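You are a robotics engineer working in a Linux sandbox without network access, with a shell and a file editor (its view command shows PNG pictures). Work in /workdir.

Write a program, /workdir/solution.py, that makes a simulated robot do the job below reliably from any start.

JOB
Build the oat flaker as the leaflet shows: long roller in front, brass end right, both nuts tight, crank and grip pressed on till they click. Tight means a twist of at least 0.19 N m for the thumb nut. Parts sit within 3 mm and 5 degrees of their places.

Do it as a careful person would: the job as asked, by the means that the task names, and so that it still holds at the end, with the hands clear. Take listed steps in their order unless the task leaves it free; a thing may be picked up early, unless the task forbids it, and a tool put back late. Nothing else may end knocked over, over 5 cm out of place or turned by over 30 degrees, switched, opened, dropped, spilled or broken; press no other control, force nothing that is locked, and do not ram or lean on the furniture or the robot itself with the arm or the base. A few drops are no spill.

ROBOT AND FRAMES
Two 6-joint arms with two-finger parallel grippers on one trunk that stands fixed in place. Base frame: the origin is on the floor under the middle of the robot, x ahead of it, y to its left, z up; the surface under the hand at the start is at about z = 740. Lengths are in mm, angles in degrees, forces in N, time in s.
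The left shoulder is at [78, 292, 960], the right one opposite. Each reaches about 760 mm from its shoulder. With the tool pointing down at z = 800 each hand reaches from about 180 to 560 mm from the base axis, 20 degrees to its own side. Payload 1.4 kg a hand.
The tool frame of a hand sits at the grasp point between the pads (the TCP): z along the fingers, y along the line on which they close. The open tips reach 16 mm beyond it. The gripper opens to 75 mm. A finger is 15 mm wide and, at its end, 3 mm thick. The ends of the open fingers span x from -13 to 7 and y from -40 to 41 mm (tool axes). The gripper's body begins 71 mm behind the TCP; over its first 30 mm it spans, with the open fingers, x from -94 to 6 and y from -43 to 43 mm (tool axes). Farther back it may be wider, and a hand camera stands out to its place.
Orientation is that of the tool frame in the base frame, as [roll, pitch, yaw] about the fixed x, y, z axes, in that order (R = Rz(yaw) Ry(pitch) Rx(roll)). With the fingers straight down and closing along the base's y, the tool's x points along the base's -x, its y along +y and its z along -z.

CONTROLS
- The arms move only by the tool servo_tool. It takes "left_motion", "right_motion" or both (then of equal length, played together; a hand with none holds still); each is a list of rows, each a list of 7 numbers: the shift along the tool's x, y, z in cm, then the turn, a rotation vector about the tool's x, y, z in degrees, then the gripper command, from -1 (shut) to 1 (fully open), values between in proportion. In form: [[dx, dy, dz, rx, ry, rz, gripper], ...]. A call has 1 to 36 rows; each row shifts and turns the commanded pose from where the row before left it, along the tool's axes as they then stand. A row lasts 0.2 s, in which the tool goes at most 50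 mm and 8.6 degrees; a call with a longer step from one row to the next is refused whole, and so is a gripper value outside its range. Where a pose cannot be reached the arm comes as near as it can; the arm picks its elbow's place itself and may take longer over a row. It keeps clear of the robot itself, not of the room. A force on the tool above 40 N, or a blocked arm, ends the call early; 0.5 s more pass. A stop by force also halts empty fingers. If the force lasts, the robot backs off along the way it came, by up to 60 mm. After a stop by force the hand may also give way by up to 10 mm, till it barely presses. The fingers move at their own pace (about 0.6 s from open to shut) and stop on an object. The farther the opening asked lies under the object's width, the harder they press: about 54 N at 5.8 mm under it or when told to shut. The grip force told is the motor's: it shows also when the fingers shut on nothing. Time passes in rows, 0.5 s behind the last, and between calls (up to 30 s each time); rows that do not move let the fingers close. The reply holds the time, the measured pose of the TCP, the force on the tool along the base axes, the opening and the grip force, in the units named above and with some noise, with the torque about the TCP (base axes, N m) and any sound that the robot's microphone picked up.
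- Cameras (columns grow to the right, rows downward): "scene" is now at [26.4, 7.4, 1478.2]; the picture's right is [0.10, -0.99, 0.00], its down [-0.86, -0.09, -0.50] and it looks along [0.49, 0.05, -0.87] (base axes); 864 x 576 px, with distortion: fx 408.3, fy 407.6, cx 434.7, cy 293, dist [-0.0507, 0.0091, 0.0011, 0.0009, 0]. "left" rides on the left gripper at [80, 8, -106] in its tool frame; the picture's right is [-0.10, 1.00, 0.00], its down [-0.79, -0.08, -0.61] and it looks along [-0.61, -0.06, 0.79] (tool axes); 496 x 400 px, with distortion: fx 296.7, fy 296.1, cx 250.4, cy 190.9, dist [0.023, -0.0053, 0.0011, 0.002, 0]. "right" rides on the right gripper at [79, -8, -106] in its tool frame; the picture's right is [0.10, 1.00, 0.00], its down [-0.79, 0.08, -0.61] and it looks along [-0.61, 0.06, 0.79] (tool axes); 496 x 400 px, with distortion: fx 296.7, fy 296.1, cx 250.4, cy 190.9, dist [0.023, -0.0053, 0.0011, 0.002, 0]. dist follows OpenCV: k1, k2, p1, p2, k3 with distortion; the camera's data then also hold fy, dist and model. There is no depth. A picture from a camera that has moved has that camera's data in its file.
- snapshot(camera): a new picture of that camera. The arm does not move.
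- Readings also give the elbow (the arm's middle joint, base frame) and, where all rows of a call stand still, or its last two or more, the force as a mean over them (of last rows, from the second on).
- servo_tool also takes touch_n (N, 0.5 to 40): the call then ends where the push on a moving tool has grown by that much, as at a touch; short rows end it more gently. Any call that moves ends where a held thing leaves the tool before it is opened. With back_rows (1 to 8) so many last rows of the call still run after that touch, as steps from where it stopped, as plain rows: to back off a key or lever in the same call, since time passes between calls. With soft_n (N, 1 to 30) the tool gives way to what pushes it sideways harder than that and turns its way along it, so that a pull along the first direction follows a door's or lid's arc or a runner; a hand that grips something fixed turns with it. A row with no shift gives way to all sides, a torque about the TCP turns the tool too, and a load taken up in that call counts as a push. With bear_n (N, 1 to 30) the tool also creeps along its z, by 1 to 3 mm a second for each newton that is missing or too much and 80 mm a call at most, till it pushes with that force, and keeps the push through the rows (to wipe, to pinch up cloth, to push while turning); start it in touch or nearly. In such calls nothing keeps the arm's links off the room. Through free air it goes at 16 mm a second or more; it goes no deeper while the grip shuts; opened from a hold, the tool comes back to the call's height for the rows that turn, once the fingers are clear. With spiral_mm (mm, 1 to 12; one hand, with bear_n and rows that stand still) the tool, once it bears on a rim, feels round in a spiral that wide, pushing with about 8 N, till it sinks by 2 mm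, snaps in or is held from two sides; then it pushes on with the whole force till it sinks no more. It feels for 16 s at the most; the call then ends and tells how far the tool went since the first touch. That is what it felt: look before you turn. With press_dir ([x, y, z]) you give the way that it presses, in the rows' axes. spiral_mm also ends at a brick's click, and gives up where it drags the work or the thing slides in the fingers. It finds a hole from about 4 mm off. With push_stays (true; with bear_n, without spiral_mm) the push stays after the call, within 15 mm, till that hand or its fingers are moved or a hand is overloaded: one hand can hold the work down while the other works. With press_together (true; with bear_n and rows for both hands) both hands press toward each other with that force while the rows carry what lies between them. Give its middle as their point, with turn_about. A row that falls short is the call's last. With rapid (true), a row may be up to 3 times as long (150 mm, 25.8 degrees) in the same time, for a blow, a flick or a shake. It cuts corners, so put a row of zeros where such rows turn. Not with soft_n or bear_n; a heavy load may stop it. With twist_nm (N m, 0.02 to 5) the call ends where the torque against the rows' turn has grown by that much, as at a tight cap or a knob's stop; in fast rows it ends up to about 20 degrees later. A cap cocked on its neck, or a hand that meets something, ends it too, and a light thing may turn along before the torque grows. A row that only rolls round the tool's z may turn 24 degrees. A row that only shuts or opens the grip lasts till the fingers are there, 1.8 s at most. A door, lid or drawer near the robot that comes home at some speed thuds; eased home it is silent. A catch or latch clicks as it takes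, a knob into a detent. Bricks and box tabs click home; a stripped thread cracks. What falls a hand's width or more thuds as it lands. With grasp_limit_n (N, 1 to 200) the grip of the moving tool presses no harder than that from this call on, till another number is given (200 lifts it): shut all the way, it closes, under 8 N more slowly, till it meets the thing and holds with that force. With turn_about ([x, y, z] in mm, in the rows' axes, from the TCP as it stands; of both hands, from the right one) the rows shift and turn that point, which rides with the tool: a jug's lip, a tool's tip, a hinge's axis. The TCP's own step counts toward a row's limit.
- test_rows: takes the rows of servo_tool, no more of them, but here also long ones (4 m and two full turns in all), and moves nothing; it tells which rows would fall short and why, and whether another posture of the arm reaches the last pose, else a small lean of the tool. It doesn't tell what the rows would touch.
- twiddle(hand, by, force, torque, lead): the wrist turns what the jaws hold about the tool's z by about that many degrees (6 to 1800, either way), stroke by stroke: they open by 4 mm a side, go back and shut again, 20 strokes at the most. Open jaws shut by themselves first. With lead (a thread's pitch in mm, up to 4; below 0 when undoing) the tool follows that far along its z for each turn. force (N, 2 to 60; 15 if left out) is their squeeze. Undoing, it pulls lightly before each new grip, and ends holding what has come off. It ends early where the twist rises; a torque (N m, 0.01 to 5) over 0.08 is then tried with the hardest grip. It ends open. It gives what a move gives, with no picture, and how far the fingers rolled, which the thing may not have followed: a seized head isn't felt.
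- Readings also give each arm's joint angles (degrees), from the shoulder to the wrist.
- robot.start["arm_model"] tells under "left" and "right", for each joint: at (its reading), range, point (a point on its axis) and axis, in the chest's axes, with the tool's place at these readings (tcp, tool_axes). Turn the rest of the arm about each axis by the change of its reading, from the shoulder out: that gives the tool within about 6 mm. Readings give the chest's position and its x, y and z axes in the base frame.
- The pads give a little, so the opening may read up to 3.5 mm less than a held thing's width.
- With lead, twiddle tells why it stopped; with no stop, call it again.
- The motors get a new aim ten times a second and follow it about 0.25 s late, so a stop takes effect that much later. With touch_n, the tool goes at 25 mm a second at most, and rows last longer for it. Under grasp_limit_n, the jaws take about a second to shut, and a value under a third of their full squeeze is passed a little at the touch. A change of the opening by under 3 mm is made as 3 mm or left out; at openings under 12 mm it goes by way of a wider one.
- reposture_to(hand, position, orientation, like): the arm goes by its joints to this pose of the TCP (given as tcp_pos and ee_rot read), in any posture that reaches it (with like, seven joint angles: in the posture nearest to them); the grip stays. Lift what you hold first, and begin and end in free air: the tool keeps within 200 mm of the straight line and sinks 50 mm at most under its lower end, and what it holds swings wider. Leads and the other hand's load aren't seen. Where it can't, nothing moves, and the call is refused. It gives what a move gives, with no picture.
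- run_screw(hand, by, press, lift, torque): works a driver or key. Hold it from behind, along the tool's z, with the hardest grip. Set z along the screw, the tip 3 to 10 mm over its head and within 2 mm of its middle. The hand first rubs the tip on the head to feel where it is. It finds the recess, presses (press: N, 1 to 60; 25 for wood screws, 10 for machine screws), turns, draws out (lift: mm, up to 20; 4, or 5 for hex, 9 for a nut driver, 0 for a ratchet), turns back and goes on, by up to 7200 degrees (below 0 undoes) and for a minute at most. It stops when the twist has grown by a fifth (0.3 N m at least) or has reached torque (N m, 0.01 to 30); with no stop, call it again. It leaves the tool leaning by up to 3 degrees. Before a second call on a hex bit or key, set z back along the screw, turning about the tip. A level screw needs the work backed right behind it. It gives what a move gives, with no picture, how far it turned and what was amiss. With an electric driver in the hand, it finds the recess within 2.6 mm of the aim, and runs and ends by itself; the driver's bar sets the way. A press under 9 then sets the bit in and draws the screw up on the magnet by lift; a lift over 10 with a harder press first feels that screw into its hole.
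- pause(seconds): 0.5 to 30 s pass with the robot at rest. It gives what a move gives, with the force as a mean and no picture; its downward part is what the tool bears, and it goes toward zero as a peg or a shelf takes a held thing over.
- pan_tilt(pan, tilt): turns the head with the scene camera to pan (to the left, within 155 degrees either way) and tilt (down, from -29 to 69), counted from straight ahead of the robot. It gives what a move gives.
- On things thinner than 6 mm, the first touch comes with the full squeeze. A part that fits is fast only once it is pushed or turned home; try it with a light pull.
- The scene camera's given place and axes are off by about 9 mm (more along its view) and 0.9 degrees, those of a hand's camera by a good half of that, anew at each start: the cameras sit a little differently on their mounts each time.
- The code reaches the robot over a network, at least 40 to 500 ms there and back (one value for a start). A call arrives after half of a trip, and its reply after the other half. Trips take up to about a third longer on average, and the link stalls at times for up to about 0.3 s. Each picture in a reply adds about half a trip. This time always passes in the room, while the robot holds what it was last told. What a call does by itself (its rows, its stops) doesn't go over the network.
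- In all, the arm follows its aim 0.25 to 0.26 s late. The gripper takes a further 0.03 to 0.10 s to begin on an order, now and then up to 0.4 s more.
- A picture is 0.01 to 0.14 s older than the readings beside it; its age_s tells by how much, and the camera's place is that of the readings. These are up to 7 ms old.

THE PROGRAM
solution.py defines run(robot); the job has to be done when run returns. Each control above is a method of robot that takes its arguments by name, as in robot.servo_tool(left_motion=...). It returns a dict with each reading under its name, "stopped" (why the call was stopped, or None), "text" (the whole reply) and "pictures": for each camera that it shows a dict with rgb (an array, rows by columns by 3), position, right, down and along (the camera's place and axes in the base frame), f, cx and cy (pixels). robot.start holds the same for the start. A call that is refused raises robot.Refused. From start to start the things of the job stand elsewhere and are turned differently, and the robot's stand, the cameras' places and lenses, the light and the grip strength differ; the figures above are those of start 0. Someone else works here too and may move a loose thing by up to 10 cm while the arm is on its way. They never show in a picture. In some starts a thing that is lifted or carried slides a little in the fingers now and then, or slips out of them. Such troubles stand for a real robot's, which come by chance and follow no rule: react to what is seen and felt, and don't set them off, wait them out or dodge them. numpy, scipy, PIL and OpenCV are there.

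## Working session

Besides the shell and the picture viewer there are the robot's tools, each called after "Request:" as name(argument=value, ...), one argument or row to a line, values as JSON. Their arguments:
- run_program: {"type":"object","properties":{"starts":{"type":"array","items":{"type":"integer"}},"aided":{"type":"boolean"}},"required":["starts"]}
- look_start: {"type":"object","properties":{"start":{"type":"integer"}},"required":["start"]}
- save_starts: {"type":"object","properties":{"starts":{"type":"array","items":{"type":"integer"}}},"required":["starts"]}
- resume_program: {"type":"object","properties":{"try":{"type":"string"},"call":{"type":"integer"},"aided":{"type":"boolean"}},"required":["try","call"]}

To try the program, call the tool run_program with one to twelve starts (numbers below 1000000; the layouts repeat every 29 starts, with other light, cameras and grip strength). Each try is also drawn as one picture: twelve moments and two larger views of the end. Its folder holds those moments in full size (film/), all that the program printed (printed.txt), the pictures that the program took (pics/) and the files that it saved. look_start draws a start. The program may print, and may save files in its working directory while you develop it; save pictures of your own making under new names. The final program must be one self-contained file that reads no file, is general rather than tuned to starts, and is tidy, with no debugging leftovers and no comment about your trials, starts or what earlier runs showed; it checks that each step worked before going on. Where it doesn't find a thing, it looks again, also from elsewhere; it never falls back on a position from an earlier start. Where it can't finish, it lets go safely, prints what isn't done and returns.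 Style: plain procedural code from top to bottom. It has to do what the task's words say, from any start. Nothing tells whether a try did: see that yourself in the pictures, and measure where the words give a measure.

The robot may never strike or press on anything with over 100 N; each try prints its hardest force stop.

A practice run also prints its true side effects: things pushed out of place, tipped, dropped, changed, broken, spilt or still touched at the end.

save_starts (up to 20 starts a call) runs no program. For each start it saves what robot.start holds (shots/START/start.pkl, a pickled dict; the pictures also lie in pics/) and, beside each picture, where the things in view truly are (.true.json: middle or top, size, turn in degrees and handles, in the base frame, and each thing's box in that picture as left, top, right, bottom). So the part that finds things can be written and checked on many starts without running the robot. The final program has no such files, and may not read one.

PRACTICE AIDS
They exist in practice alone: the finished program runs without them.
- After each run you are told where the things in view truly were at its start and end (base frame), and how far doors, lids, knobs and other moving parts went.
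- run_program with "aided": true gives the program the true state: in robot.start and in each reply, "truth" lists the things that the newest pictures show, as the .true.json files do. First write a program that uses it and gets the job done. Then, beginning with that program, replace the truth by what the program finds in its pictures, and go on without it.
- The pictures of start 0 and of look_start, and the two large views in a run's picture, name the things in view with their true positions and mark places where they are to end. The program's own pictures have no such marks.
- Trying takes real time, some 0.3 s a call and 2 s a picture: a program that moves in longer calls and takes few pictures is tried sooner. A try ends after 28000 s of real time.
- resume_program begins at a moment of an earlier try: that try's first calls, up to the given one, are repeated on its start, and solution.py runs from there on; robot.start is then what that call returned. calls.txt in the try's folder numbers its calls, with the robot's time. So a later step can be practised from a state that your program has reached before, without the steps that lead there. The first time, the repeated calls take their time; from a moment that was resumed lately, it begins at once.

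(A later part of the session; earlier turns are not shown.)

```bash
cd /workdir; cat src/a_geom.py src/b_model.py src/c_arm.py src/c_parts.py src/d_belief.py
```

```text
"""Builds the oat flaker: base, cheeks, bearings, rollers, keepers, deck, nuts, crank, grip, hopper, lid, box.

Lengths are in mm and angles in degrees unless a name says otherwise. Poses are 4x4 matrices.
"""
import itertools

import cv2
import numpy as np
from scipy.spatial import ConvexHull

TABLE = 740.0
HANDS = ("left", "right")
SIDE = {"left": 1, "right": -1}
EYE = np.eye(4)


# ------------------------------------------------------------------ poses

def shift(x=0.0, y=0.0, z=0.0):
    T = np.eye(4)
    T[:3, 3] = x, y, z
    return T


def turn(axis, angle):
    c, s = np.cos(np.radians(angle)), np.sin(np.radians(angle))
    i, j = (axis + 1) % 3, (axis + 2) % 3
    T = np.eye(4)
    T[i, i], T[i, j], T[j, i], T[j, j] = c, -s, s, c
    return T


def inv(T):
    U = np.eye(4)
    U[:3, :3] = T[:3, :3].T
    U[:3, 3] = -T[:3, :3].T @ T[:3, 3]
    return U


def apply(T, P):
    return np.asarray(P, float) @ T[:3, :3].T + T[:3, 3]


def twist(d):
    """The pose for a shift d[:3] and a rotation vector d[3:] in radians."""
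    T = shift(*d[:3])
    T[:3, :3] = cv2.Rodrigues(np.array(d[3:], float))[0]
    return T


def untwist(T):
    R = T[:3, :3]
    w = np.array([R[2, 1] - R[1, 2], R[0, 2] - R[2, 0], R[1, 0] - R[0, 1]]) / 2
    if np.trace(R) < 2.999:
        w = cv2.Rodrigues(R)[0].ravel()
    return np.concatenate([T[:3, 3], w])


def adjoint(T):
    """Carries a small twist from the frame T to the frame that T is given in."""
    x, y, z = T[:3, 3]
    A = np.zeros((6, 6))
    A[:3, :3] = A[3:, 3:] = T[:3, :3]
    A[:3, 3:] = np.array([[0, -z, y], [z, 0, -x], [-y, x, 0]]) @ T[:3, :3]
    return A


def gap(A, B):
    """Distance and angle between two poses."""
    cosine = (np.trace(A[:3, :3].T @ B[:3, :3]) - 1) / 2
    return np.linalg.norm(A[:3, 3] - B[:3, 3]), np.degrees(np.arccos(np.clip(cosine, -1, 1)))


def blend(A, B, share):
    return A @ twist(share * untwist(inv(A) @ B))


def frame(origin, y, z):
    y, z = np.array(y, float) / np.linalg.norm(y), np.array(z, float) / np.linalg.norm(z)
    T = shift(*origin)
    T[:3, :3] = np.array([np.cross(y, z), y, z]).T
    return T


def heading(v):
    return np.degrees(np.arctan2(v[1], v[0]))


def wrap(angle):
    return (angle + 180) % 360 - 180


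def spread(mm, degrees):
    """Standard deviations of a twist from one or three lengths and one or three angles."""
    return np.concatenate([np.ones(3) * mm, np.radians(np.ones(3) * degrees)])


# ------------------------------------------------------------------ shapes

def solid(points, colour=None, smooth=False):
    points = np.array(points, float)
    hull = ConvexHull(points)
    planes, label = np.unique(np.round(hull.equations, 4) + 0.0, axis=0, return_inverse=True)
    normals = planes[label.ravel(), :3]
    edges = []
    for i, triangle in enumerate(hull.simplices):
        for k, j in enumerate(hull.neighbors[i]):
            bend = normals[i] @ normals[j]
            if i < j and bend < 0.9999:
                edges.append((*np.delete(triangle, k), normals[i], normals[j], smooth and bend > 0.8))
    return dict(points=points, planes=planes, edges=edges, faces=(points[hull.simplices], normals), colour=colour)


def box(x, y, z, colour=None):
    """A block; each extent is a pair of limits or a half width."""
    limits = [(-a, a) if np.isscalar(a) else a for a in (x, y, z)]
    return solid(list(itertools.product(*limits)), colour)


def ring(axis, centre, radius, at, n=20):
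    a = np.arange(n) * 2 * np.pi / n
    return np.insert(np.c_[centre[0] + radius * np.cos(a), centre[1] + radius * np.sin(a)], axis, at, axis=1)


def rod(axis, centre, radius, span, colour=None, n=20):
    return solid(np.vstack([ring(axis, centre, radius, at, n) for at in span]), colour, True)


def depth(planes, P):
    """Signed distance (a lower bound outside) from each solid to each point."""
    return (planes[:, :, :3] @ P.T + planes[:, :, 3:]).max(1)


def hull_of(solids, step=4.0):
    """Solids with points along their edges, for telling what touches what."""
    planes = np.zeros((len(solids), max(len(s["planes"]) for s in solids), 4))
    planes[:, :, 3] = -1e6
    wire = []
    for i, s in enumerate(solids):
        planes[i, :len(s["planes"])] = s["planes"]
        for a, b, *_ in s["edges"]:
            a, b = s["points"][a], s["points"][b]
            wire.append(np.linspace(a, b, 2 + int(np.linalg.norm(b - a) / step)))
    wire = np.vstack(wire)
    wire = wire[np.unique(np.round(wire / (step / 3)), axis=0, return_index=True)[1]]
    points = np.vstack([s["points"] for s in solids])
    low, high = points.min(0), points.max(0)
    return dict(solids=solids, planes=planes, wire=wire, points=points, low=low, high=high,
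                mid=(low + high) / 2, radius=np.linalg.norm(points - (low + high) / 2, axis=1).max())


def clearance(a, A, b, B, most):
    """Distance between shape a at pose A and shape b at pose B, as far as it is under `most`."""
    T = inv(A) @ B
    middle = T[:3, :3] @ b["mid"] + T[:3, 3]
    if np.linalg.norm(middle - np.clip(middle, a["low"], a["high"])) > b["radius"] + most:
        return most
    for shape, P in ((a, apply(T, b["wire"])), (b, apply(inv(T), a["wire"]))):
        P = P[((P > shape["low"] - most) & (P < shape["high"] + most)).all(1)]
        if len(P):
            most = min(most, depth(shape["planes"], P).min())
        if most < 0:
            break
    return most


# Each material's colours beside the table's: a tolerance and a line of (log R/G, log B/G, log G) from lit to shaded.
PALETTE = dict(paper=(0.12, (-0.05, 0.1, 0.35), (0.05, -0.05, -0.1), (0.1, -0.1, -1.0)),
               cream=(0.06, (0.02, -0.04, 0.15), (0.08, -0.14, -0.3), (0.12, -0.17, -1.2)),
               steel=(0.09, (-0.06, 0.14, 0.25), (0.03, -0.02, -0.6), (0.2, -0.2, -1.1)),
               wood=(0.1, (0.11, -0.23, 0.12), (0.33, -0.38, -0.65), (0.6, -0.7, -1.6), (0.6, -0.4, -2.3)),
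               green=(0.13, (-0.2, -0.1, -0.45), (-0.42, -0.2, -1.0), (-0.15, -0.15, -2.2)),
               bronze=(0.19, (0.3, -0.3, -0.6), (0.5, -0.55, -1.0), (0.62, -1.05, -1.3), (0.85, -0.6, -2.1), (0.6, 0.0, -2.8)),
               brass=(0.13, (0.08, -0.33, 0.05), (0.3, -0.7, -0.7), (0.42, -1.1, -1.2), (0.4, -0.7, -1.9)),
               brown=(0.13, (0.2, -0.08, -0.7), (0.4, -0.27, -1.1), (0.4, -0.22, -1.8), (0.2, 0.0, -2.6)),
               red=(0.16, (0.42, -0.12, -0.25), (0.8, -0.35, -0.8), (1.1, -0.55, -1.5), (1.1, -0.2, -2.4)))


def model(solids, holes=(), step=2.5):
    """A shape with the edges that show in pictures and coloured points on its faces.

    An edge row holds: point, direction, the normals of both faces, whether it is a facet of a round face, length.
    """
    shape = hull_of(solids, 3.0)
    rows = []
    for s in solids:
        for a, b, first, second, smooth in s["edges"]:
            a, b = s["points"][a], s["points"][b]
            length = np.linalg.norm(b - a)
            n = max(1, round(length / step))
            rows += [[*(a + (b - a) * (k + 0.5) / n), *(b - a) / length, *first, *second, smooth, length / n] for k in range(n)]
    rows = np.array(rows)
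    angle = (np.arange(24)[:, None] + 0.5) * np.pi / 12
    around = rows[:, None, :3] + 0.2 * (np.cos(angle) * rows[:, None, 6:9] + np.sin(angle) * np.cross(rows[:, 3:6], rows[:, 6:9])[:, None])
    deep = depth(shape["planes"], around.reshape(-1, 3))
    inside = (deep.min(0) < 0).reshape(-1, 24)
    colours = np.array([s["colour"] for s in solids])[deep.argmin(0)].reshape(-1, 24)
    mixed = np.array([len(set(c[i])) > 1 for c, i in zip(colours, inside)])
    rows = rows[~inside.all(1) & ((inside.sum(1) != 12) | mixed | (rows[:, 12] > 0))]
    rows = rows[np.sort(np.unique(np.round(rows[:, :3] * 2), axis=0, return_index=True)[1])]
    for axis, centre, radius, at in holes:
        P = ring(axis, centre, radius, at, 12)
        along = (np.roll(P, -1, 0) - np.roll(P, 1, 0)) / radius
        rows = np.vstack([rows, np.c_[P, along, np.zeros((12, 7)), np.full(12, radius / 2)]])
    corners = np.vstack([s["faces"][0] for s in solids])
    normals = np.vstack([s["faces"][1] for s in solids])
    paint = np.concatenate([[list(PALETTE).index(s["colour"])] * len(s["faces"][1]) for s in solids])
    area = np.linalg.norm(np.cross(corners[:, 1] - corners[:, 0], corners[:, 2] - corners[:, 0]), axis=1) / 2
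    picks = np.searchsorted(np.cumsum(area), (np.arange(900) + 0.5) / 900 * area.sum())
    P = np.einsum("ni,nik->nk", np.random.default_rng(0).dirichlet(np.ones(3), 900), corners[picks])
    outer = depth(shape["planes"], P + 0.3 * normals[picks]).min(0) > 0
    return dict(shape, edge=rows, skin=P[outer], normals=normals[picks][outer], paint=paint[picks][outer], patch=area.sum() / 900,
                sights={})


# ------------------------------------------------------------------ the arms

DOWN = turn(1, 180)
UPPER_ARM, FOREARM, WRIST = 264.0, 252.2, 74.0
TOOL = shift(44.0, 0, 166.3)
JOINT_AXES = (2, 1, 1, 1, 0, 2)
LINKS = (None, shift(20), shift(z=UPPER_ARM), shift(z=FOREARM), shift(z=WRIST), EYE)
JOINT_LOW = np.array([-125, -70, 16, -69, -83, -113.0])
JOINT_HIGH = np.array([125, 113, 150, 97, 83, 113.0])
STIFFNESS = np.radians([80, 80, 80, 10, 10, 10]) * 1000
FRICTION = np.array([0.25, 0.45, -0.45, 0.3, 0.25, 0.2])
MOUNT = {"right": np.array([[0.0976, -0.7872, -0.6089, 79.5], [0.9952, 0.0772, 0.0597, -7.8],
                            [0.0, -0.6118, 0.791, -105.8], [0, 0, 0, 1]])}
MOUNT["left"] = np.diag([1, -1, 1, 1.0]) @ MOUNT["right"] @ np.diag([-1, 1, 1, 1.0])


def shoulder(hand):
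    return shift(60, 300 * SIDE[hand], 960)


def chain(hand, q):
    """The frames of the six joints and of the tool."""
    frames, T = [], shoulder(hand)
    for link, axis, angle in zip(LINKS, JOINT_AXES, q):
        T = (T if link is None else T @ link) @ turn(axis, angle)
        frames.append(T)
    return frames + [T @ TOOL]


def joints_for(hand, T):
    """Joint angles, elbow up, that bring the tool to T or stretch the arm toward it. T may be an array of poses."""
    x, y, z = (T[..., k, 3] - T[..., k, :3] @ TOOL[:3, 3] - shoulder(hand)[k, 3] for k in range(3))
    yaw = np.arctan2(y, x)
    c, s = np.cos(yaw), np.sin(yaw)
    across = [c * T[..., 1, k] - s * T[..., 0, k] for k in range(3)]
    pitch = np.arctan2(c * T[..., 0, 2] + s * T[..., 1, 2], T[..., 2, 2])
    out, up = np.hypot(x, y) - 20 - WRIST * np.sin(pitch), z - WRIST * np.cos(pitch)
    elbow = np.arccos(np.clip((out ** 2 + up ** 2 - UPPER_ARM ** 2 - FOREARM ** 2) / (2 * UPPER_ARM * FOREARM), -1, 1))
    lift = np.arctan2(out, up) - np.arctan2(FOREARM * np.sin(elbow), UPPER_ARM + FOREARM * np.cos(elbow))
    swing, roll = -np.arcsin(np.clip(across[2], -1, 1)), np.arctan2(across[0], across[1])
    return wrap(np.degrees(np.stack([yaw, lift, elbow, pitch - lift - elbow, swing, roll], -1)))


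FINGER_SECTIONS = ((16.0, -5.0, 6.3, 3.0), (0.0, -18.5, 7.2, 5.0), (-13.0, -30.0, 7.8, 7.0),
                   (-42.0, -62.0, 8.5, 19.0), (-56.0, -94.0, 9.0, 25.0), (-70.0, -94.0, 9.0, 26.0))


def finger_shape(side):
    cuts = [[(x, side * y, z) for x in (back, front) for y in (0, thick)] for z, back, front, thick in FINGER_SECTIONS]
    return hull_of([solid(a + b) for a, b in zip(cuts, cuts[1:])], 3.0)


FINGERS = {side: finger_shape(side) for side in (1, -1)}
PALM = hull_of([box((-95, 9), 46, (-101, -68)), rod(2, (-44, 0), 32, (-200, -101), n=12)], 6.0)
LENS = hull_of([box(17, 17, (-30, 4))], 6.0)
STALK = hull_of([solid([(x + a, y, z + b) for x, z in ((-15, -150), (85, -120)) for a, b in ((0, 0), (3, 12), (1, -6))
                        for y in (-14, 14)])], 6.0)
WRIST_MOTOR = hull_of([rod(0, (0, 0), 34, (-36, 98), n=12)], 8.0)
WRIST_LINK = hull_of([box((-38, 70), 40, (-36, 45))], 8.0)
FOREARM_LINK = hull_of([box((-45, 35), 32, (0, FOREARM))], 12.0)
UPPER_LINK = hull_of([box(45, 45, (-40, UPPER_ARM + 40))], 30.0)


def finger_shapes(T, width):
    return [(FINGERS[side], T @ shift(y=side * width / 2), 0.0) for side in FINGERS]


def robot_shapes(hand, T, width):
    """The solid parts of a hand and its arm, each with its pose and the berth it is given."""
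    frames = chain(hand, joints_for(hand, T))
    return finger_shapes(T, width) + [
        (PALM, T, 4.0), (LENS, T @ MOUNT[hand], 5.0), (STALK, T, 5.0), (WRIST_LINK, frames[3] @ turn(2, 180), 10.0),
        (WRIST_MOTOR, frames[3] @ shift(z=WRIST) @ turn(2, 180), 10.0), (FOREARM_LINK, frames[2], 10.0)]


# ------------------------------------------------------------------ the parts
# Each part has the axes of the finished flaker: x to the right, y to the back, z up.

BOTH = (-1, 1)
X, Y, Z = np.eye(3)
ROUGH = 2.0


def span(side, a, b):
    return sorted((side * a, side * b))


def walls(levels, thick, colour):
    """A square funnel through levels of (height, half length, half width)."""
    found = []
    for pair in zip(levels, levels[1:]):
        for s in BOTH:
            for along in BOTH:
                found.append(solid([((s, u)[::along][0] * (x - d), (s, u)[::along][1] * (y - d), z)
                                    for z, x, y in pair for d in (0, thick) for u in BOTH], colour))
    return found


def resting(shape, down):
    """The pose in which a shape lies on z = 0, over the origin, with about this side down."""
    planes = ConvexHull(shape["points"]).equations
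    way = -(planes[:, :3] @ shape["centre"] + planes[:, 3]) / np.maximum(planes[:, :3] @ down, 1e-9)
    up = -down if shape["spin"] is not None else -planes[way.argmin(), :3]
    T = inv(frame(shape["centre"], np.cross(up, X if abs(up[0]) < 0.7 else Y), up))
    return shift(z=-apply(T, shape["points"])[:, 2].min()) @ T


def flat(width, axis, *centres, fault=0.0):
    """Places where a part can be pinched along an axis. From a fault of ROUGH on, that is only good for moving it."""
    return [(np.array(centre, float), axis, width, fault) for centre in centres]


def around(width, axis, *centres, angles=range(0, 180, 15), fault=0.0):
    """Places where something round can be pinched from all sides."""
    return [pinch for a in angles for pinch in flat(width, apply(turn(axis, a), np.eye(3)[(axis + 2) % 3]), *centres, fault=fault)]


def part(solids, holes=(), centre=None, downs=(-Z,), usual=1, spin=None, twin=None, pinches=(), step=2.5):
    """A part's shape with the sides it can lie on (`downs`, of which the first `usual` are likely),
    the axis it is round about (`spin`) and the axis of a half turn that changes nothing (`twin`)."""
    shape = model(solids, holes, step)
    shape.update(centre=shape["mid"] if centre is None else np.array(centre, float), usual=usual, spin=spin, pinches=pinches,
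                 twins=[EYE] if twin is None else [EYE, turn(twin, 180)])
    spins = [EYE] if spin is None else [turn(spin, a) for a in range(0, 360, 15)]
    return dict(shape, rests=[resting(shape, down) for down in downs], alike=np.array([A @ B for A in shape["twins"] for B in spins]))


def roller(end, **more):
    solids = [rod(0, (0, 0), 18, (-30.8, 30.8), "steel"), *[rod(0, (0, 0), 3.9, span(s, 30.8, 72), "steel") for s in BOTH], *end]
    shape = part(solids, centre=(0, 0, 0), spin=0, pinches=flat(36, Y, (0, 0, 0), (-16, 0, 0), (16, 0, 0)), **more)
    return dict(shape, rests=[shift(z=28), shift(z=18)])


PARTS = dict(
    base=part([box(88.2, 68.8, (0, 13.2), "green"), box(35.6, 68.3, (13.2, 18.7), "wood"),
               *[box(span(s, 54.4, 87.9), 68.3, (13.2, 18.7), "wood") for s in BOTH],
               *[box(span(s, 35.6, 54.4), span(t, 55.3, 68.3), (13.2, 18.7), "wood") for s in BOTH for t in BOTH],
               box(29.5, (51, 60.4), (18.7, 30.1), "wood"), *[rod(2, (45 * s, 0), 2.85, (13.2, 148), "steel") for s in BOTH]],
              centre=(0, 0, 15)),
    cheek=part([box(8.9, 55, (0, 75), "wood"), box(8.9, 10.2, (75, 105), "wood"),
                *[box(8.9, span(s, 27, 55), (75, 105), "wood") for s in BOTH]], [(2, (0, 0), 3.5, 105)],
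               downs=(-Z, X, Y, Z), twin=2,
               pinches=flat(18, X, *[(0, y, z) for y in (0, 20, 40) for z in (15, 40, 62)], (0, 0, 90), (0, 41, 90))
               + flat(28, Y, (0, 41, 92), fault=ROUGH) + flat(20.4, Y, (0, 0, 92), fault=ROUGH)),
    bearing=part([box(12.6, 4.3, (0, 7.7), "bronze"), *[box(12.6, span(s, 4.3, 7.83), (0, 30), "bronze") for s in BOTH],
                  *[box(span(s, 9.5, 12.6), span(t, 7.83, 11.05), (0, 30), "bronze") for s in BOTH for t in BOTH]],
                 downs=(-Z, X, Y, Z), twin=2, step=1.5,
                 pinches=flat(25.2, X, (0, 0, 15), (0, 0, 20)) + flat(22.1, Y, (0, 0, 15), fault=ROUGH) + flat(30, Z, (0, 0, 15), fault=ROUGH)),
    short=roller([], twin=2),
    long=roller([rod(0, (0, 0), 3.9, (72, 98), "brass")]),
    keeper=part([box(8.95, 55, (13.3, 25), "brown"), *[box(8.9, span(s, 14.85, 22.45), (0, 13.3), "brown") for s in BOTH]],
                [(2, (0, 0), 3.5, 25)], centre=(0, 0, 17), downs=(-Z, X, Z), twin=2,
                pinches=flat(18, X, *[(0, y, 19) for y in (0, 19, 38, 48)]) + flat(11.7, Z, (0, 0, 19), (0, 38, 19), fault=ROUGH)
                + around(21, 1, *[(0, y, 19) for y in (0, 35, 47)], angles=(30, 45, 60, 120, 135, 150), fault=2 * ROUGH)),
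    deck=part([*[box(span(s, 23.5, 60), 55, (0, 7.7), "green") for s in BOTH], *[box(23.5, span(s, 17.6, 55), (0, 7.7), "green") for s in BOTH]],
              [(2, (45 * s, 0), 3.7, 7.7) for s in BOTH], twin=2,
              pinches=flat(36.5, X, *[(41.75, y, 4.5) for y in (-9, 0, 9)]) + flat(37.4, Y, *[(x, 36.3, 4.5) for x in (-13, 0, 13)])),
    nut=part([rod(2, (0, 0), 12.25, (0, 16), "brass")], downs=(-Z, X), spin=2, step=1.5,
             pinches=flat(24.5, Y, (0, 0, 9)) + flat(16, Z, (0, 0, 8), fault=ROUGH)),
    crank=part([rod(0, (0, 0), 11, (0, 15.4), "red"), box((0, 9.65), 7.25, (-71, -7), "red"), rod(0, (0, -62.7), 3.7, (9.65, 27.8), "steel")],
               [(0, (0, 0), 5.3, 0)], centre=(7, 0, -27), downs=(-Y, Y, -X, X), usual=2,
               pinches=flat(15.4, X, (7.7, 0, 0)) + flat(9.65, X, (4.8, 0, -24), (4.8, 0, -40)) + flat(22, Y, (7.7, 0, 0)) + flat(14.5, Y, (4.8, 0, -30))),
    grip=part([rod(0, (0, 0), 10.6, (0, 47), "brown")], downs=(-X, -Z), usual=2, spin=0, step=2.0, pinches=flat(21.2, Y, (24, 0, 0), (34, 0, 0))),
    hopper=part(walls([(0, 21.2, 16), (6.5, 21.2, 16)], 3, "cream") + walls([(6.5, 24.7, 18.5), (24.1, 24.7, 18.5), (70.1, 48, 43), (88, 48, 43)], 3, "cream"),
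                centre=(0, 0, 53), downs=(-Z, X, Y, Z), twin=2,
                pinches=flat(3, X, *[(46.5, y, 80) for y in (-24, 0, 24)]) + flat(3, Y, *[(x, 41.5, 80) for x in (-28, 0, 28)])
                + flat(49.4, X, (0, 0, 14)) + flat(37, Y, (0, 0, 14))),
    lid=part([box(44.3, 39.3, (0, 7.5), "wood"), box(50, 45, (7.5, 13.2), "wood"), rod(2, (0, 0), 7.6, (13.2, 23.9), "brown"),
              rod(2, (0, 0), 10.9, (23.9, 34), "brown")], centre=(0, 0, 9), twin=2, pinches=around(21.8, 2, (0, 0, 28))),
    box=part([box(35, 50.1, (0, 3.4), "wood"), *walls([(3.4, 35, 50.1), (45, 35, 50.1)], 3.85, "wood"),
              rod(1, (0, 26), 5, (-59.3, -50.1), "brown"), rod(1, (0, 26), 7.7, (-67.8, -59.3), "brown")], centre=(0, -3, 18), downs=(-Z, X, -X),
             pinches=flat(3.85, X, *[(33.1 * s, y, 35) for s in BOTH for y in (-30, 0, 30)]) + flat(3.85, Y, (0, 48.2, 35), (0, -48.2, 40))
             + around(15.4, 1, (0, -63.5, 26))),
    rack=part([box(58.3, 50.2, (0, 5.8), "wood"), *[box(span(s, 45.4, 55.3), y, z, "wood") for s in BOTH for y, z in (
        (50.2, (5.8, 24)), (31.2, (24, 30.6)), ((39.6, 50.2), (24, 30.6)), ((-50.2, -39.6), (24, 30.6)))]], twin=2),
    leaflet=part([solid([(x, y + d, z) for x in (-218, 218) for y, z in ((0, 0), (154, 268)) for d in (0, 3)], "paper")], step=8.0))
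PARTS["leaflet"].update(rests=[shift(y=-77)], yaws=(-130, -50))


# ------------------------------------------------------------------ what is known, and how well
# One Kalman filter holds the errors of both arms, the place of the scene camera and the pose of every thing.
# An arm's errors: six joint offsets, the sag of three joints, twists at the tool and at the foot, and a
# twist that changes as the arm moves.

WANDER = spread(0.6, 0.15)
ARM_SPREAD = np.concatenate([np.radians([0.4, 0.4, 0.3, 1.9, 1.3, 1.9]), np.radians([0.4, 0.3, 0.4]), spread(1.0, 0.25),
                             spread((7.5, 1.5, 1.2), (0.25, 0.4, 0.3)), WANDER])
ARM_USUAL = np.zeros(27)
ARM_USUAL[[1, 3, 17, 19]] = np.radians(0.9), np.radians(-0.5), 1.3, np.radians(-1.0)

arms = {}
things = {}
belief = dict(cov=np.zeros((0, 0)), white={}, phantoms=[])


def new_block(sd):
    n = len(belief["cov"])
    belief["cov"] = np.pad(belief["cov"], (0, len(sd)))
    belief["cov"][n:, n:] = np.diag(sd ** 2)
    return slice(n, n + len(sd))


def add_thing(name, kind):
    things[name] = dict(kind=kind, parent=None, local=EYE, found=False, placed=False, fell=False, vouched=False,
                        block=new_block(spread(1, 1)))


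def true_pose(hand, reading):
    """Where the tool really is for a reading, and how that depends on the arm's errors."""
    error = arms[hand]["error"]
    q = joints_for(hand, reading)
    frames = chain(hand, q)
    out = np.array([np.cos(np.radians(q[0])), np.sin(np.radians(q[0])), 0]) / 1000
    weight = apply(reading, (-35, 0, -110))
    load = np.array([(weight - frames[j][:3, 3]) @ out for j in (1, 2, 3)]) * (1.6, 1.6, 1.0)
    load[0] += (frames[2][:3, 3] - frames[1][:3, 3]) @ out
    bent = chain(hand, q + np.degrees(error[:6] + np.r_[0, error[6:9] * load, 0, 0]))
    foot = shoulder(hand)
    tool = bent[-1] @ inv(frames[-1]) @ reading @ twist(error[9:15] + error[21:])
    back = inv(tool)
    joints = np.array([adjoint(back @ F)[:, 3 + axis] for F, axis in zip(bent, JOINT_AXES)]).T
    slope = np.hstack([joints, joints[:, 1:4] * load, np.eye(6), adjoint(back @ foot), np.eye(6)])
    return foot @ twist(error[15:21]) @ inv(foot) @ tool, slope


def reading_for(hand, goal):
    reading = goal
    for _ in range(4):
        reading = reading @ inv(true_pose(hand, reading)[0]) @ goal
    return reading


def estimate(name):
    """The pose of a thing or a hand, and how it depends on all that is estimated."""
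    slope = np.zeros((6, len(belief["cov"])))
    if name is None:
        return EYE, slope
    if name in HANDS:
        T, slope[:, arms[name]["block"]] = true_pose(name, arms[name]["reading"])
        return T, slope
    thing = things[name]
    T, slope = estimate(thing["parent"])
    slope = adjoint(inv(thing["local"])) @ slope
    slope[:, thing["block"]] += np.eye(6)
    return T @ thing["local"], slope


def where(name):
    if name is None:
        return EYE
    if name in HANDS:
        return arms[name]["tool"]
    return where(things[name]["parent"]) @ things[name]["local"]


def relative(name, to):
    """The pose of one thing in another's frame, and its slope."""
    (A, slope_a), (B, slope_b) = estimate(to), estimate(name)
    T = inv(A) @ B
    return T, slope_b - adjoint(inv(T)) @ slope_a


def loosen(name, sd, axes=EYE):
    """Adds doubt to a thing's pose; `axes` is the frame of `sd` within the thing."""
    block = things[name]["block"]
    belief["cov"][block, block] += adjoint(axes) @ np.diag(sd ** 2) @ adjoint(axes).T


def put(name, parent, local, sd, axes=EYE):
    """Forgets where a thing was and sets it anew."""
    thing = things[name]
    thing.update(parent=parent, local=local)
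    belief["cov"][thing["block"], :] = belief["cov"][:, thing["block"]] = 0
    loosen(name, sd, axes)


def upright(T, point):
    """The frame at a point within T that has the room's axes."""
    return inv(T) @ shift(*apply(T, point))


def attach(name, parent):
    """Lets a thing ride on another parent from now on."""
    local, slope = relative(name, parent)
    change = np.eye(len(belief["cov"]))
    change[things[name]["block"]] = slope
    belief["cov"] = change @ belief["cov"] @ change.T
    things[name].update(parent=parent, local=local)


def regauge(name, T):
    """Takes T, in which a thing looks the same, for its pose."""
    thing, cov = things[name], belief["cov"]
    change = inv(where(name)) @ T
    cov[thing["block"], :] = adjoint(inv(change)) @ cov[thing["block"], :]
    cov[:, thing["block"]] = cov[:, thing["block"]] @ adjoint(inv(change)).T
    thing["local"] = thing["local"] @ change


def root_of(name):
    parent = things[name]["parent"]
    return root_of(parent) if parent in things else name


def learn(slope, miss, noise):
    """The filter's update for a measurement that misses what was expected by `miss`."""
    cov = belief["cov"]
    gain = np.linalg.solve(slope @ cov @ slope.T + noise, slope @ cov).T
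    step = gain @ miss
    cov = cov - gain @ slope @ cov
    belief["cov"] = (cov + cov.T) / 2
    for hand, arm in arms.items():
        arm["error"] = arm["error"] + step[arm["block"]]
        arm["tool"] = true_pose(hand, arm["reading"])[0]
    for thing in things.values():
        thing["local"] = thing["local"] @ twist(step[thing["block"]])


def expect(name, local, sd, axes=EYE):
    """Learns that a thing has about this pose on its parent; `axes` is the frame of `sd` within the thing."""
    T, slope = relative(name, things[name]["parent"])
    back = adjoint(inv(axes))
    learn(back @ slope, back @ untwist(inv(T) @ local), np.diag(sd ** 2))


def note_reading(hand, reading):
    arm = arms[hand]
    kept = np.exp(-np.abs(joints_for(hand, reading) - joints_for(hand, arm["reading"])).max() / 40)
    wander = slice(arm["block"].stop - 6, arm["block"].stop)
    arm["error"][-6:] *= kept
    belief["cov"][wander, :] *= kept
    belief["cov"][:, wander] *= kept
    belief["cov"][wander, wander] += (1 - kept ** 2) * np.diag(WANDER ** 2)
    arm["reading"] = reading
    arm["tool"] = true_pose(hand, reading)[0]
```

```bash
cd /workdir; cat src/g_move.py src/h_plan.py
```

```text
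# ------------------------------------------------------------------ moving

class Mishap(Exception):
    """A step did not go as meant and has to be tried again."""


PLATFORM = hull_of([box((-100, 185), 520, (700, 858))], 15.0)
PARKED = {hand: shift(220, 520 * SIDE[hand], 1010) @ turn(2, 40 * SIDE[hand]) @ DOWN for hand in HANDS}
OTHER = dict(left="right", right="left")
LOW_POINTS = {hand: np.vstack([PALM["points"][:8] + (0, 0, 4), apply(MOUNT[hand], LENS["points"]) + (5, 0, 0)]) for hand in HANDS}
dice = np.random.default_rng(0)


def reading_in(reply, hand):
    roll, pitch, yaw = reply[hand + "_ee_rot"]
    return shift(*reply[hand + "_tcp_pos"]) @ turn(2, yaw) @ turn(1, pitch) @ turn(0, roll)


def note_reply(reply):
    for hand, arm in arms.items():
        note_reading(hand, reading_in(reply, hand))
        arm.update(width=reply[hand + "_grip_width"], force=np.array(reply[hand + "_ft_force"]))


def slack(hand, T):
    """How many degrees the tightest joint has to spare with the tool truly at T; below zero T is out of reach."""
    error, foot = arms[hand]["error"], shoulder(hand)
    q = joints_for(hand, foot @ inv(twist(error[15:21])) @ inv(foot) @ T) - np.degrees(error[:6])
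    return np.minimum(q - JOINT_LOW, JOINT_HIGH - q).min(-1)


def bounded(items):
    """Shapes with their poses, berths and bounding boxes."""
    points = [apply(T, shape["points"]) for shape, T, _ in items]
    return dict(items=items, low=np.array([P.min(0) for P in points]), high=np.array([P.max(0) for P in points]))


def load_of(hand, T):
    name = arms[hand]["holds"]
    return [(PARTS[things[name]["kind"]], T @ things[name]["local"], 0.0)] if name else []


def surroundings(hand, skip=(), idle=None):
    """All that a hand must keep clear of; `idle` is where the other hand will be."""
    other = OTHER[hand]
    T = where(other) if idle is None else idle
    items = [(PARTS[thing["kind"]], where(name), 12.0 if thing["kind"] == "leaflet" else 0.0) for name, thing in things.items()
             if thing["kind"] and thing["found"] and name not in skip and thing["parent"] != hand]
    return bounded(items + [(PLATFORM, EYE, 0.0)] + [(shape, U, berth + 12) for shape, U, berth in robot_shapes(other, T, 75)])


def room(shapes, world, most, floor=TABLE):
    """The least distance from the shapes to the world and the table, as far as it is under `most`."""
    for shape, T, berth in shapes:
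        P = apply(T, shape["points"])
        low, high = P.min(0), P.max(0)
        most = min(most, low[2] - floor - berth)
        for k in np.flatnonzero(((world["low"] < high + most + berth + 22) & (world["high"] > low - most - berth - 22)).all(1)):
            other, U, more = world["items"][k]
            if (world["low"][k] < high + most + berth + more).all() and (world["high"][k] > low - most - berth - more).all():
                most = min(most, clearance(other, U, shape, T, most + berth + more) - berth - more)
        if most < -1:
            break
    return most


def play(robot, paths, **options):
    """Sends each hand through its list of aims, one a row, with the opening that is set for it."""
    count = max(len(path) for path in paths.values())
    for first in range(0, count, 36):
        rows = {}
        for hand, path in paths.items():
            arm, rows[hand + "_motion"] = arms[hand], []
            for k in range(first, min(first + 36, count)):
                aim = path[min(k, len(path) - 1)]
                step = untwist(inv(arm["aim"]) @ aim)
                rows[hand + "_motion"].append([*map(float, step[:3] / 10), *map(float, np.degrees(step[3:])), float(arm["opening"] / 37.5 - 1)])
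                arm["aim"] = arm["aim"] @ twist(step)
        reply = robot.servo_tool(**rows, **options)
        note_reply(reply)
        lost = [hand for hand, arm in arms.items() if arm["holds"] and (
            arm["width"] < 0.3 * arm["span"] - 0.5 or "(%s hand): the held thing left" % hand in (reply["stopped"] or ""))]
        if lost or reply["stopped"] or "out of reach" in reply["text"]:
            for hand in paths:
                arms[hand]["aim"] = arms[hand]["reading"]
            for hand in lost:
                note_drop(hand)
            raise Mishap(reply["stopped"] or ("a part slipped out" if lost else "a pose was out of reach"))
    return reply


def note_drop(hand):
    name = arms[hand]["holds"]
    arms[hand].update(holds=None, span=0.0)
    lay(name, where(name))
    things[name].update(found=False, fell=True)


def line(A, B, step, degrees=7.0):
    """Poses along the straight way from A to B, with shorter steps toward the end."""
    distance, angle = gap(A, B)
    n = int(max(distance / step, angle / degrees) * 1.3) + 1
    return [blend(A, B, 1 - (1 - (k + 1) / n) ** 1.3) for k in range(n)]


def joint_aim(hand, goal):
    """The joint angles to aim at, so that the tool truly comes to the goal."""
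    return joints_for(hand, reading_for(hand, goal)) + arms[hand]["trail"]


def note_trail(hand, share=1.0):
    """Notes by how much the joints of a hand in free air trail their aims."""
    arm = arms[hand]
    arm["trail"] = arm["trail"] + share * (joints_for(hand, arm["aim"]) - joints_for(hand, arm["reading"]) - arm["trail"])


def play_joints(robot, rows, **options):
    """Sends each hand through its rows of joint angles."""
    paths = {hand: [arms[hand]["aim"]] for hand in rows}
    for row in zip(*rows.values()):
        goals = {hand: chain(hand, q)[-1] for hand, q in zip(rows, row)}
        count = 1 + int(max(max(np.divide(gap(paths[hand][-1], T), (45, 8.3))) for hand, T in goals.items()))
        for hand, T in goals.items():
            paths[hand] += [blend(paths[hand][-1], T, (k + 1) / count) for k in range(count)]
    return play(robot, {hand: path[1:] for hand, path in paths.items()}, **options)


def glide(robot, hand, goal, step=12.0, shake=False):
    """Moves the tool straight to a goal. A fading shake at the end frees the joints of their friction."""
    rows = [joint_aim(hand, T) for T in line(where(hand), goal, step)]
    if shake:
        rows = rows[:-1] + [rows[-1] + size * FRICTION for size in np.repeat([1.6, -1.35, 1.1, -0.8, 0.5], 2)] + rows[-1:]
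    play_joints(robot, {hand: rows})


def settle(robot, hand, goal, mm=1.2, degrees=0.8, tries=2):
    """Brings the tool closely to a goal in free air."""
    for _ in range(tries):
        glide(robot, hand, goal, 9, True)
        distance, angle = gap(where(hand), goal)
        note_trail(hand, 1.0 if distance > 2 else 0.6)
        if distance < mm and angle < degrees:
            return


def lead_for(hand, point, force, torque=0.0):
    """By how much the aims of the soft joints have to lead for the tool to bear on a point with a force (N) and torque (N mm)."""
    frames = chain(hand, joints_for(hand, where(hand)))
    return np.array([F[:3, axis] @ (np.cross(point - F[:3, 3], force) + torque) for F, axis in zip(frames, JOINT_AXES)]) / STIFFNESS


def relax(robot, *hands):
    """Lets hands stop pushing."""
    play_joints(robot, {hand: np.linspace(joints_for(hand, arms[hand]["aim"]), joint_aim(hand, where(hand)), 4)[1:] for hand in hands})


def set_opening(robot, hand, opening):
    arms[hand]["opening"] = min(opening, 75.0)
    play(robot, {hand: [arms[hand]["aim"]] * 3})


def route(hand, goal, width, berth):
    """Joint angles to pass through on a way to the goal that keeps a berth from all things, or None."""
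    world, start = surroundings(hand), where(hand)

    def shapes(T):
        return load_of(hand, T) + robot_shapes(hand, T, width)

    ends = [(T, room(shapes(T), world, berth + 2)) for T in (start, goal)]

    def free(a, b):
        n = int(np.abs(b - a) @ (0.4, 0.4, 0.3, 0.2, 0.2, 0.15) / 1.2) + 1
        for k in sorted(range(1, n + 1), key=lambda k: -(k & -k)):
            T = chain(hand, a + (b - a) * k / n)[-1]
            need = min(berth, *[least - 1.5 + berth / 120 * np.dot(gap(T, end), (1, 1.5)) for end, least in ends])
            if room(shapes(T), world, need) < need:
                return False
        return True

    def raised(q, by, nod):
        return np.clip(q + (0, -by, 0, by * nod, 0, 0), JOINT_LOW, JOINT_HIGH)

    a, b = joints_for(hand, start), joints_for(hand, goal)
    if free(a, b):
        return [a, b]
    trees = [[[a]], [[b]]]
    lifts = [(by, nod) for by in (10, 20, 32) for nod in (1, 0)]
    for n in range(300):
        own, far = trees[n % 2], trees[1 - n % 2]
        if n < 2 * len(lifts):
            path = own[0]
            q = raised(path[-1], *lifts[n // 2])
        else:
            path = own[dice.integers(len(own))]
            q = raised(path[-1] + dice.normal(size=6) * (12, 8, 14, 16, 16, 25) * dice.uniform(0.2, 1.5), dice.uniform(0, 15), dice.uniform())
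        if free(path[-1], q):
            own.append(path + [q])
            for other in sorted(far, key=lambda other: np.abs(other[-1] - q).sum() - 30 * (len(other) > 1))[:2]:
                if free(q, other[-1]):
                    whole = own[-1] + other[::-1]
                    return whole[::-1] if n % 2 else whole
    return None


def travel(robot, hand, goal, opening=None):
    """Moves a hand round all that is in its way, and sets its opening meanwhile."""
    arm = arms[hand]
    width = arm["span"] if arm["holds"] else max(arm["width"], opening or 0)
    corners = route(hand, goal, width, 18.0) or route(hand, goal, width, 10.0) or route(hand, goal, width, 5.0)
    if not corners:
        raise Mishap("no free way for the %s hand" % hand)
    if opening is not None:
        arm["opening"] = min(opening, 75.0)
    if gap(arm["aim"], arm["reading"])[0] > 5:
        arm["aim"] = arm["reading"]
    corners = [joints_for(hand, arm["aim"])] + [joints_for(hand, reading_for(hand, chain(hand, q)[-1])) for q in corners[1:]]
    path, fastest = [arm["aim"]], 30.0 if arm["holds"] else 45.0
    for a, b in zip(corners, corners[1:]):
        poses = [chain(hand, q)[-1] for q in np.linspace(a, b, 2 + int(np.abs(b - a).max() / 0.6))]
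        for T, after in zip(poses[1:], poses[2:]):
            distance, angle = gap(path[-1], after)
            if distance > min(fastest, 10 + 0.6 * min(gap(T, end)[0] for end in (poses[0], poses[-1]))) or angle > 8:
                path.append(T)
        path.append(poses[-1])
    arm["exit"] = None
    play(robot, {hand: path[1:] + path[-1:]})
    arm["exit"] = goal
    note_trail(hand)


def park(robot, hand, opening=None):
    if gap(where(hand), PARKED[hand])[0] > 30:
        travel(robot, hand, PARKED[hand], opening)


# ------------------------------------------------------------------ choosing how to hold a part

PAD_POINTS = (((-5, 0), 0.0), ((-1.5, 7), 0.2), ((0.5, 13), 0.7), ((4.3, 13.4), 1.1), ((-3.3, 13.4), 1.1))
STANDOFF = 45.0


def grasps_of(shape):
    """All ways to pinch a part: the tool's pose in the part's frame, the width, and how poor a hold it is."""
    if "grasps" not in shape:
        rows = []
        for centre, axis, width, fault in shape["pinches"]:
            across = np.cross(axis, X if abs(axis[0]) < 0.7 else Y)
            across = -Z if abs(axis[2]) < 0.01 else across
            lever = shape["centre"] - centre
            poor = fault + 0.008 * np.linalg.norm(lever) + 0.012 * abs(np.cross(lever, Z) @ axis)
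            for side in BOTH:
                for angle in range(0, 360, 15):
                    for (x, z), shallow in PAD_POINTS:
                        rows.append((frame(centre, side * axis, across) @ turn(1, angle) @ shift(-x, 0, -z), width, poor + shallow, fault))
        shape["grasps"] = dict(zip(("pose", "width", "cost", "fault"), map(np.array, zip(*rows))), fits={})
    return shape["grasps"]


def openings_for(width):
    return [min(75.0, max(width + more, 13.0)) for more in (16, 10, 6)]


def self_fit(shape, g):
    """The openings with which the hand is clear of the part itself in this grasp."""
    grasps = grasps_of(shape)
    if g not in grasps["fits"]:
        world, T = bounded([(shape, EYE, 0.0)]), grasps["pose"][g]
        body = [(PALM, T, 3.0), (LENS, T @ MOUNT["left"], 12.0)]
        good = room(body, world, 1.0, -1e6) >= 1 and room(finger_shapes(T, grasps["width"][g] + 3), world, 0.5, -1e6) >= 0.5
        grasps["fits"][g] = [width for width in openings_for(grasps["width"][g])
                             if good and room(finger_shapes(T, width), world, 1.2, -1e6) >= 1.2]
    return grasps["fits"][g]


def pose_cost(hand, T, width, ways=()):
    """How awkward tool poses are for a hand, with these shifts of them; infinite if out of reach or in the table."""
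    spare = slack(hand, T)
    for way in ways:
        spare = np.minimum(spare, slack(hand, shift(*way) @ T) + 1)
    tips = T[..., 2, 3] + 16 * T[..., 2, 2] + np.minimum(-5 * T[..., 2, 0], 6.3 * T[..., 2, 0]) - np.abs(T[..., 2, 1]) * (width / 2 + 6)
    body = T[..., 2, 3] + (T[..., 2, :3] @ LOW_POINTS[hand].T).min(-1)
    cost = 3.0 / (1 + np.maximum(spare, 0) / 4) + 0.5 * (1 + T[..., 2, 2]) + 0.05 * np.maximum(TABLE + 25 - body, 0)
    return np.where((spare > 0.5) & (tips > TABLE + 0.8) & (body > TABLE + 3) & (T[..., 2, 2] < 0.1), cost, np.inf)


def access(hand, T, openings, world):
    """An opening and a straight way out from the tool pose T, past all things, or None."""
    up = Z - T[2, 1] * T[:3, 1]
    for opening in openings:
        if room(robot_shapes(hand, T, opening), world, 0.7) < 0.7:
            continue
        for way in (-T[:3, 2], up - T[:3, 2], up):
            way = way * STANDOFF / (np.linalg.norm(way) + 1e-9)
            if slack(hand, shift(*way) @ T) > 0 and all(
                    room(robot_shapes(hand, shift(*way * share) @ T, opening), world, need) >= need
                    for share, need in ((1.0, 5.0), (0.2, 0.7), (0.45, 0.7), (0.7, 1.5))):
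                return opening, way
    return None


def stance(name, pose, out=25 * Z, fine=False, axial=False, avoid=()):
    """The costs of all grasps on a part at a pose that it leaves or reaches along `out`, by hand, like pose and grasp."""
    shape = PARTS[things[name]["kind"]]
    grasps = grasps_of(shape)
    T = (pose @ shape["alike"])[:, None] @ grasps["pose"]
    cost = np.array([pose_cost(hand, T, grasps["width"], (out,)) for hand in HANDS])
    if fine:
        cost[:, :, grasps["fault"] >= ROUGH] = np.inf
    if axial:
        cost[:, :, (grasps["pose"][:, 2, 2] > -0.999) | (np.abs(grasps["pose"][:, :2, 3]).max(1) > 2)] = np.inf
    for hand in avoid:
        cost[HANDS.index(hand)] = np.inf
    worlds = [surroundings(hand, (name,), None if arms[OTHER[hand]]["busy"] else PARKED[OTHER[hand]]) for hand in HANDS]
    return dict(shape=shape, pose=pose, out=out, tools=T, cost=cost, worlds=worlds, known={})


def checked_hold(at, h, g):
    """The cheapest way for a hand to take a grasp without touching anything else, or None."""
    if (h, g) not in at["known"]:
        at["known"][h, g] = None
        shape, hand, openings = at["shape"], HANDS[h], self_fit(at["shape"], g)
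        for v in np.argsort(at["cost"][h, :, g])[:8] if openings else ():
            if not np.isfinite(at["cost"][h, v, g]):
                break
            T, width = at["tools"][v, g], grasps_of(shape)["width"][g]
            found = access(hand, T, openings, bounded(at["worlds"][h]["items"] + [(shape, at["pose"], 0.0)]))
            shares = np.linspace(0, 1, 2 + int(np.linalg.norm(at["out"]) / 25))[1:]
            if found and all(room(robot_shapes(hand, shift(*at["out"] * share) @ T, width), at["worlds"][h], 0.7) >= 0.7 for share in shares):
                cramped = 4 - room(finger_shapes(T, width), at["worlds"][h], 4.0, TABLE - 2)
                cost = at["cost"][h, v, g] + 0.06 * (width + 16 - found[0]) + 0.4 * cramped
                at["known"][h, g] = dict(hand=hand, g=g, v=v, opening=found[0], way=found[1], cost=cost, pose=at["pose"] @ shape["alike"][v])
                break
    return at["known"][h, g]


def ranked(cost, most):
    order = np.argsort(cost, axis=None)[:most]
    return [np.unravel_index(k, cost.shape) for k in order[np.isfinite(cost.ravel()[order])]]


def common_grasp(start, end):
    """The best grasp that is good both where a part is and where it goes."""
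    own = grasps_of(start["shape"])["cost"]
    cost = start["cost"].min(1) + end["cost"].min(1) + own
    best, least = None, np.inf
    for h, g in ranked(cost, 900):
        if cost[h, g] >= least - 0.1:
            break
        holds = checked_hold(end, h, g) and (checked_hold(start, h, g), checked_hold(end, h, g))
        if holds and holds[0] and holds[0]["cost"] + holds[1]["cost"] + own[g] < least:
            best, least = holds, holds[0]["cost"] + holds[1]["cost"] + own[g]
    return best


def varied_holds(at, most=40):
    """Good holds on a part, one for each direction from which a hand can come."""
    grasps, found = grasps_of(at["shape"]), {}
    for h, g in ranked(at["cost"].min(1) + grasps["cost"], 1200):
        key = (h, *np.round(grasps["pose"][g, :3, 1:3].ravel(), 2))
        if key not in found and len(found) < most and checked_hold(at, h, g):
            found[key] = checked_hold(at, h, g)
    return list(found.values())


def hold_costs(shape, poses, holds):
    """For each pose of a part, the cost of the best of these holds there."""
    grasps, best = grasps_of(shape), np.full(len(poses), np.inf)
    for hold in holds:
        T = poses[:, None] @ (shape["alike"] @ grasps["pose"][hold["g"]])
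        cost = pose_cost(hold["hand"], T, grasps["width"][hold["g"]], (25 * Z,)).min(1)
        best = np.minimum(best, cost + hold["cost"] + grasps["cost"][hold["g"]])
    return best


def only(at, holds):
    """A stance limited to the grasps of these holds."""
    cost = np.full_like(at["cost"], np.inf)
    for hold in holds:
        h = HANDS.index(hold["hand"])
        cost[h, :, hold["g"]] = at["cost"][h, :, hold["g"]] + hold["cost"]
    return cost


def spare_poses(name):
    """Poses in which a part could be put down, clear of all else and of the room that is kept for the work, and how crowded each is."""
    shape = PARTS[things[name]["kind"]]
    spots = np.array([(x, y, TABLE) for x in range(260, 640, 15) for y in range(-520, 540, 15)], float)
    apart = 25 - (spots[:, :2] @ belief["bench"][:, :2].T + belief["bench"][:, 2]).max(1) * 2
    for other, T in known_shapes(name) + belief["reserved"]:
        P = apply(inv(T), spots + (0, 0, 10))
        apart = np.minimum(apart, np.linalg.norm(P - np.clip(P, other["low"], other["high"]), axis=1) - 0.12 * other["high"][2])
    apart -= min(shape["radius"], np.linalg.norm(shape["points"] - shape["centre"], axis=1).max())
    far = np.hypot(spots[:, 0] - 60, np.abs(spots[:, 1]) - 300)
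    crowding, kept = 0.03 * np.maximum(40 - apart, 0) + 0.004 * np.maximum(far - 400, 0), []
    for k in np.argsort(crowding):
        if len(kept) < 45 and apart[k] > -0.4 * shape["radius"] and all(np.linalg.norm(spots[k] - spots[j]) > 40 for j in kept):
            kept.append(k)
    rests = shape["rests"][1:] if things[name]["kind"] in ("long", "short") else shape["rests"]
    rows = [(shift(*spots[k]) @ turn(2, yaw) @ rest, crowding[k] + 0.7 * (r >= shape["usual"]))
            for r, rest in enumerate(rests) for k in kept for yaw in range(0, 360 // len(shape["twins"]), 30)]
    if not rows:
        raise Mishap("there is no room to put the %s down" % name)
    return tuple(map(np.array, zip(*rows)))


def is_free(name, pose):
    return all(clearance(PARTS[things[name]["kind"]], pose, other, T, 14.0) >= 14 for other, T in known_shapes(name) + belief["reserved"])


def stopover(name, start, finals):
    """A grasp and a spare pose from which the part is nearer to being held in one of the final holds."""
    shape = start["shape"]
    firsts = varied_holds(start)
    poses, crowding = spare_poses(name)
    putting = hold_costs(shape, poses, firsts) + crowding + 0.002 * np.linalg.norm(poses[:, :3, 3] - start["pose"][:3, 3], axis=1)
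    for _ in range(3):
        taking = hold_costs(shape, poses, finals) if finals else np.zeros(len(poses))
        for k, in ranked(putting + taking, 40):
            if is_free(name, poses[k]):
                there = stance(name, poses[k])
                holds = common_grasp(start, dict(there, cost=only(there, firsts)))
                if holds and (not finals or varied_holds(dict(there, cost=only(there, finals)), 1)):
                    return holds
        sides = {}
        for k, in ranked(taking + crowding, len(poses)):
            sides.setdefault(tuple(np.round(poses[k, 2, :3], 1)), []).append(k)
        finals = [hold for ks in sides.values() for k in ks[:60:20] for hold in varied_holds(stance(name, poses[k]), 25)]
    return None
```

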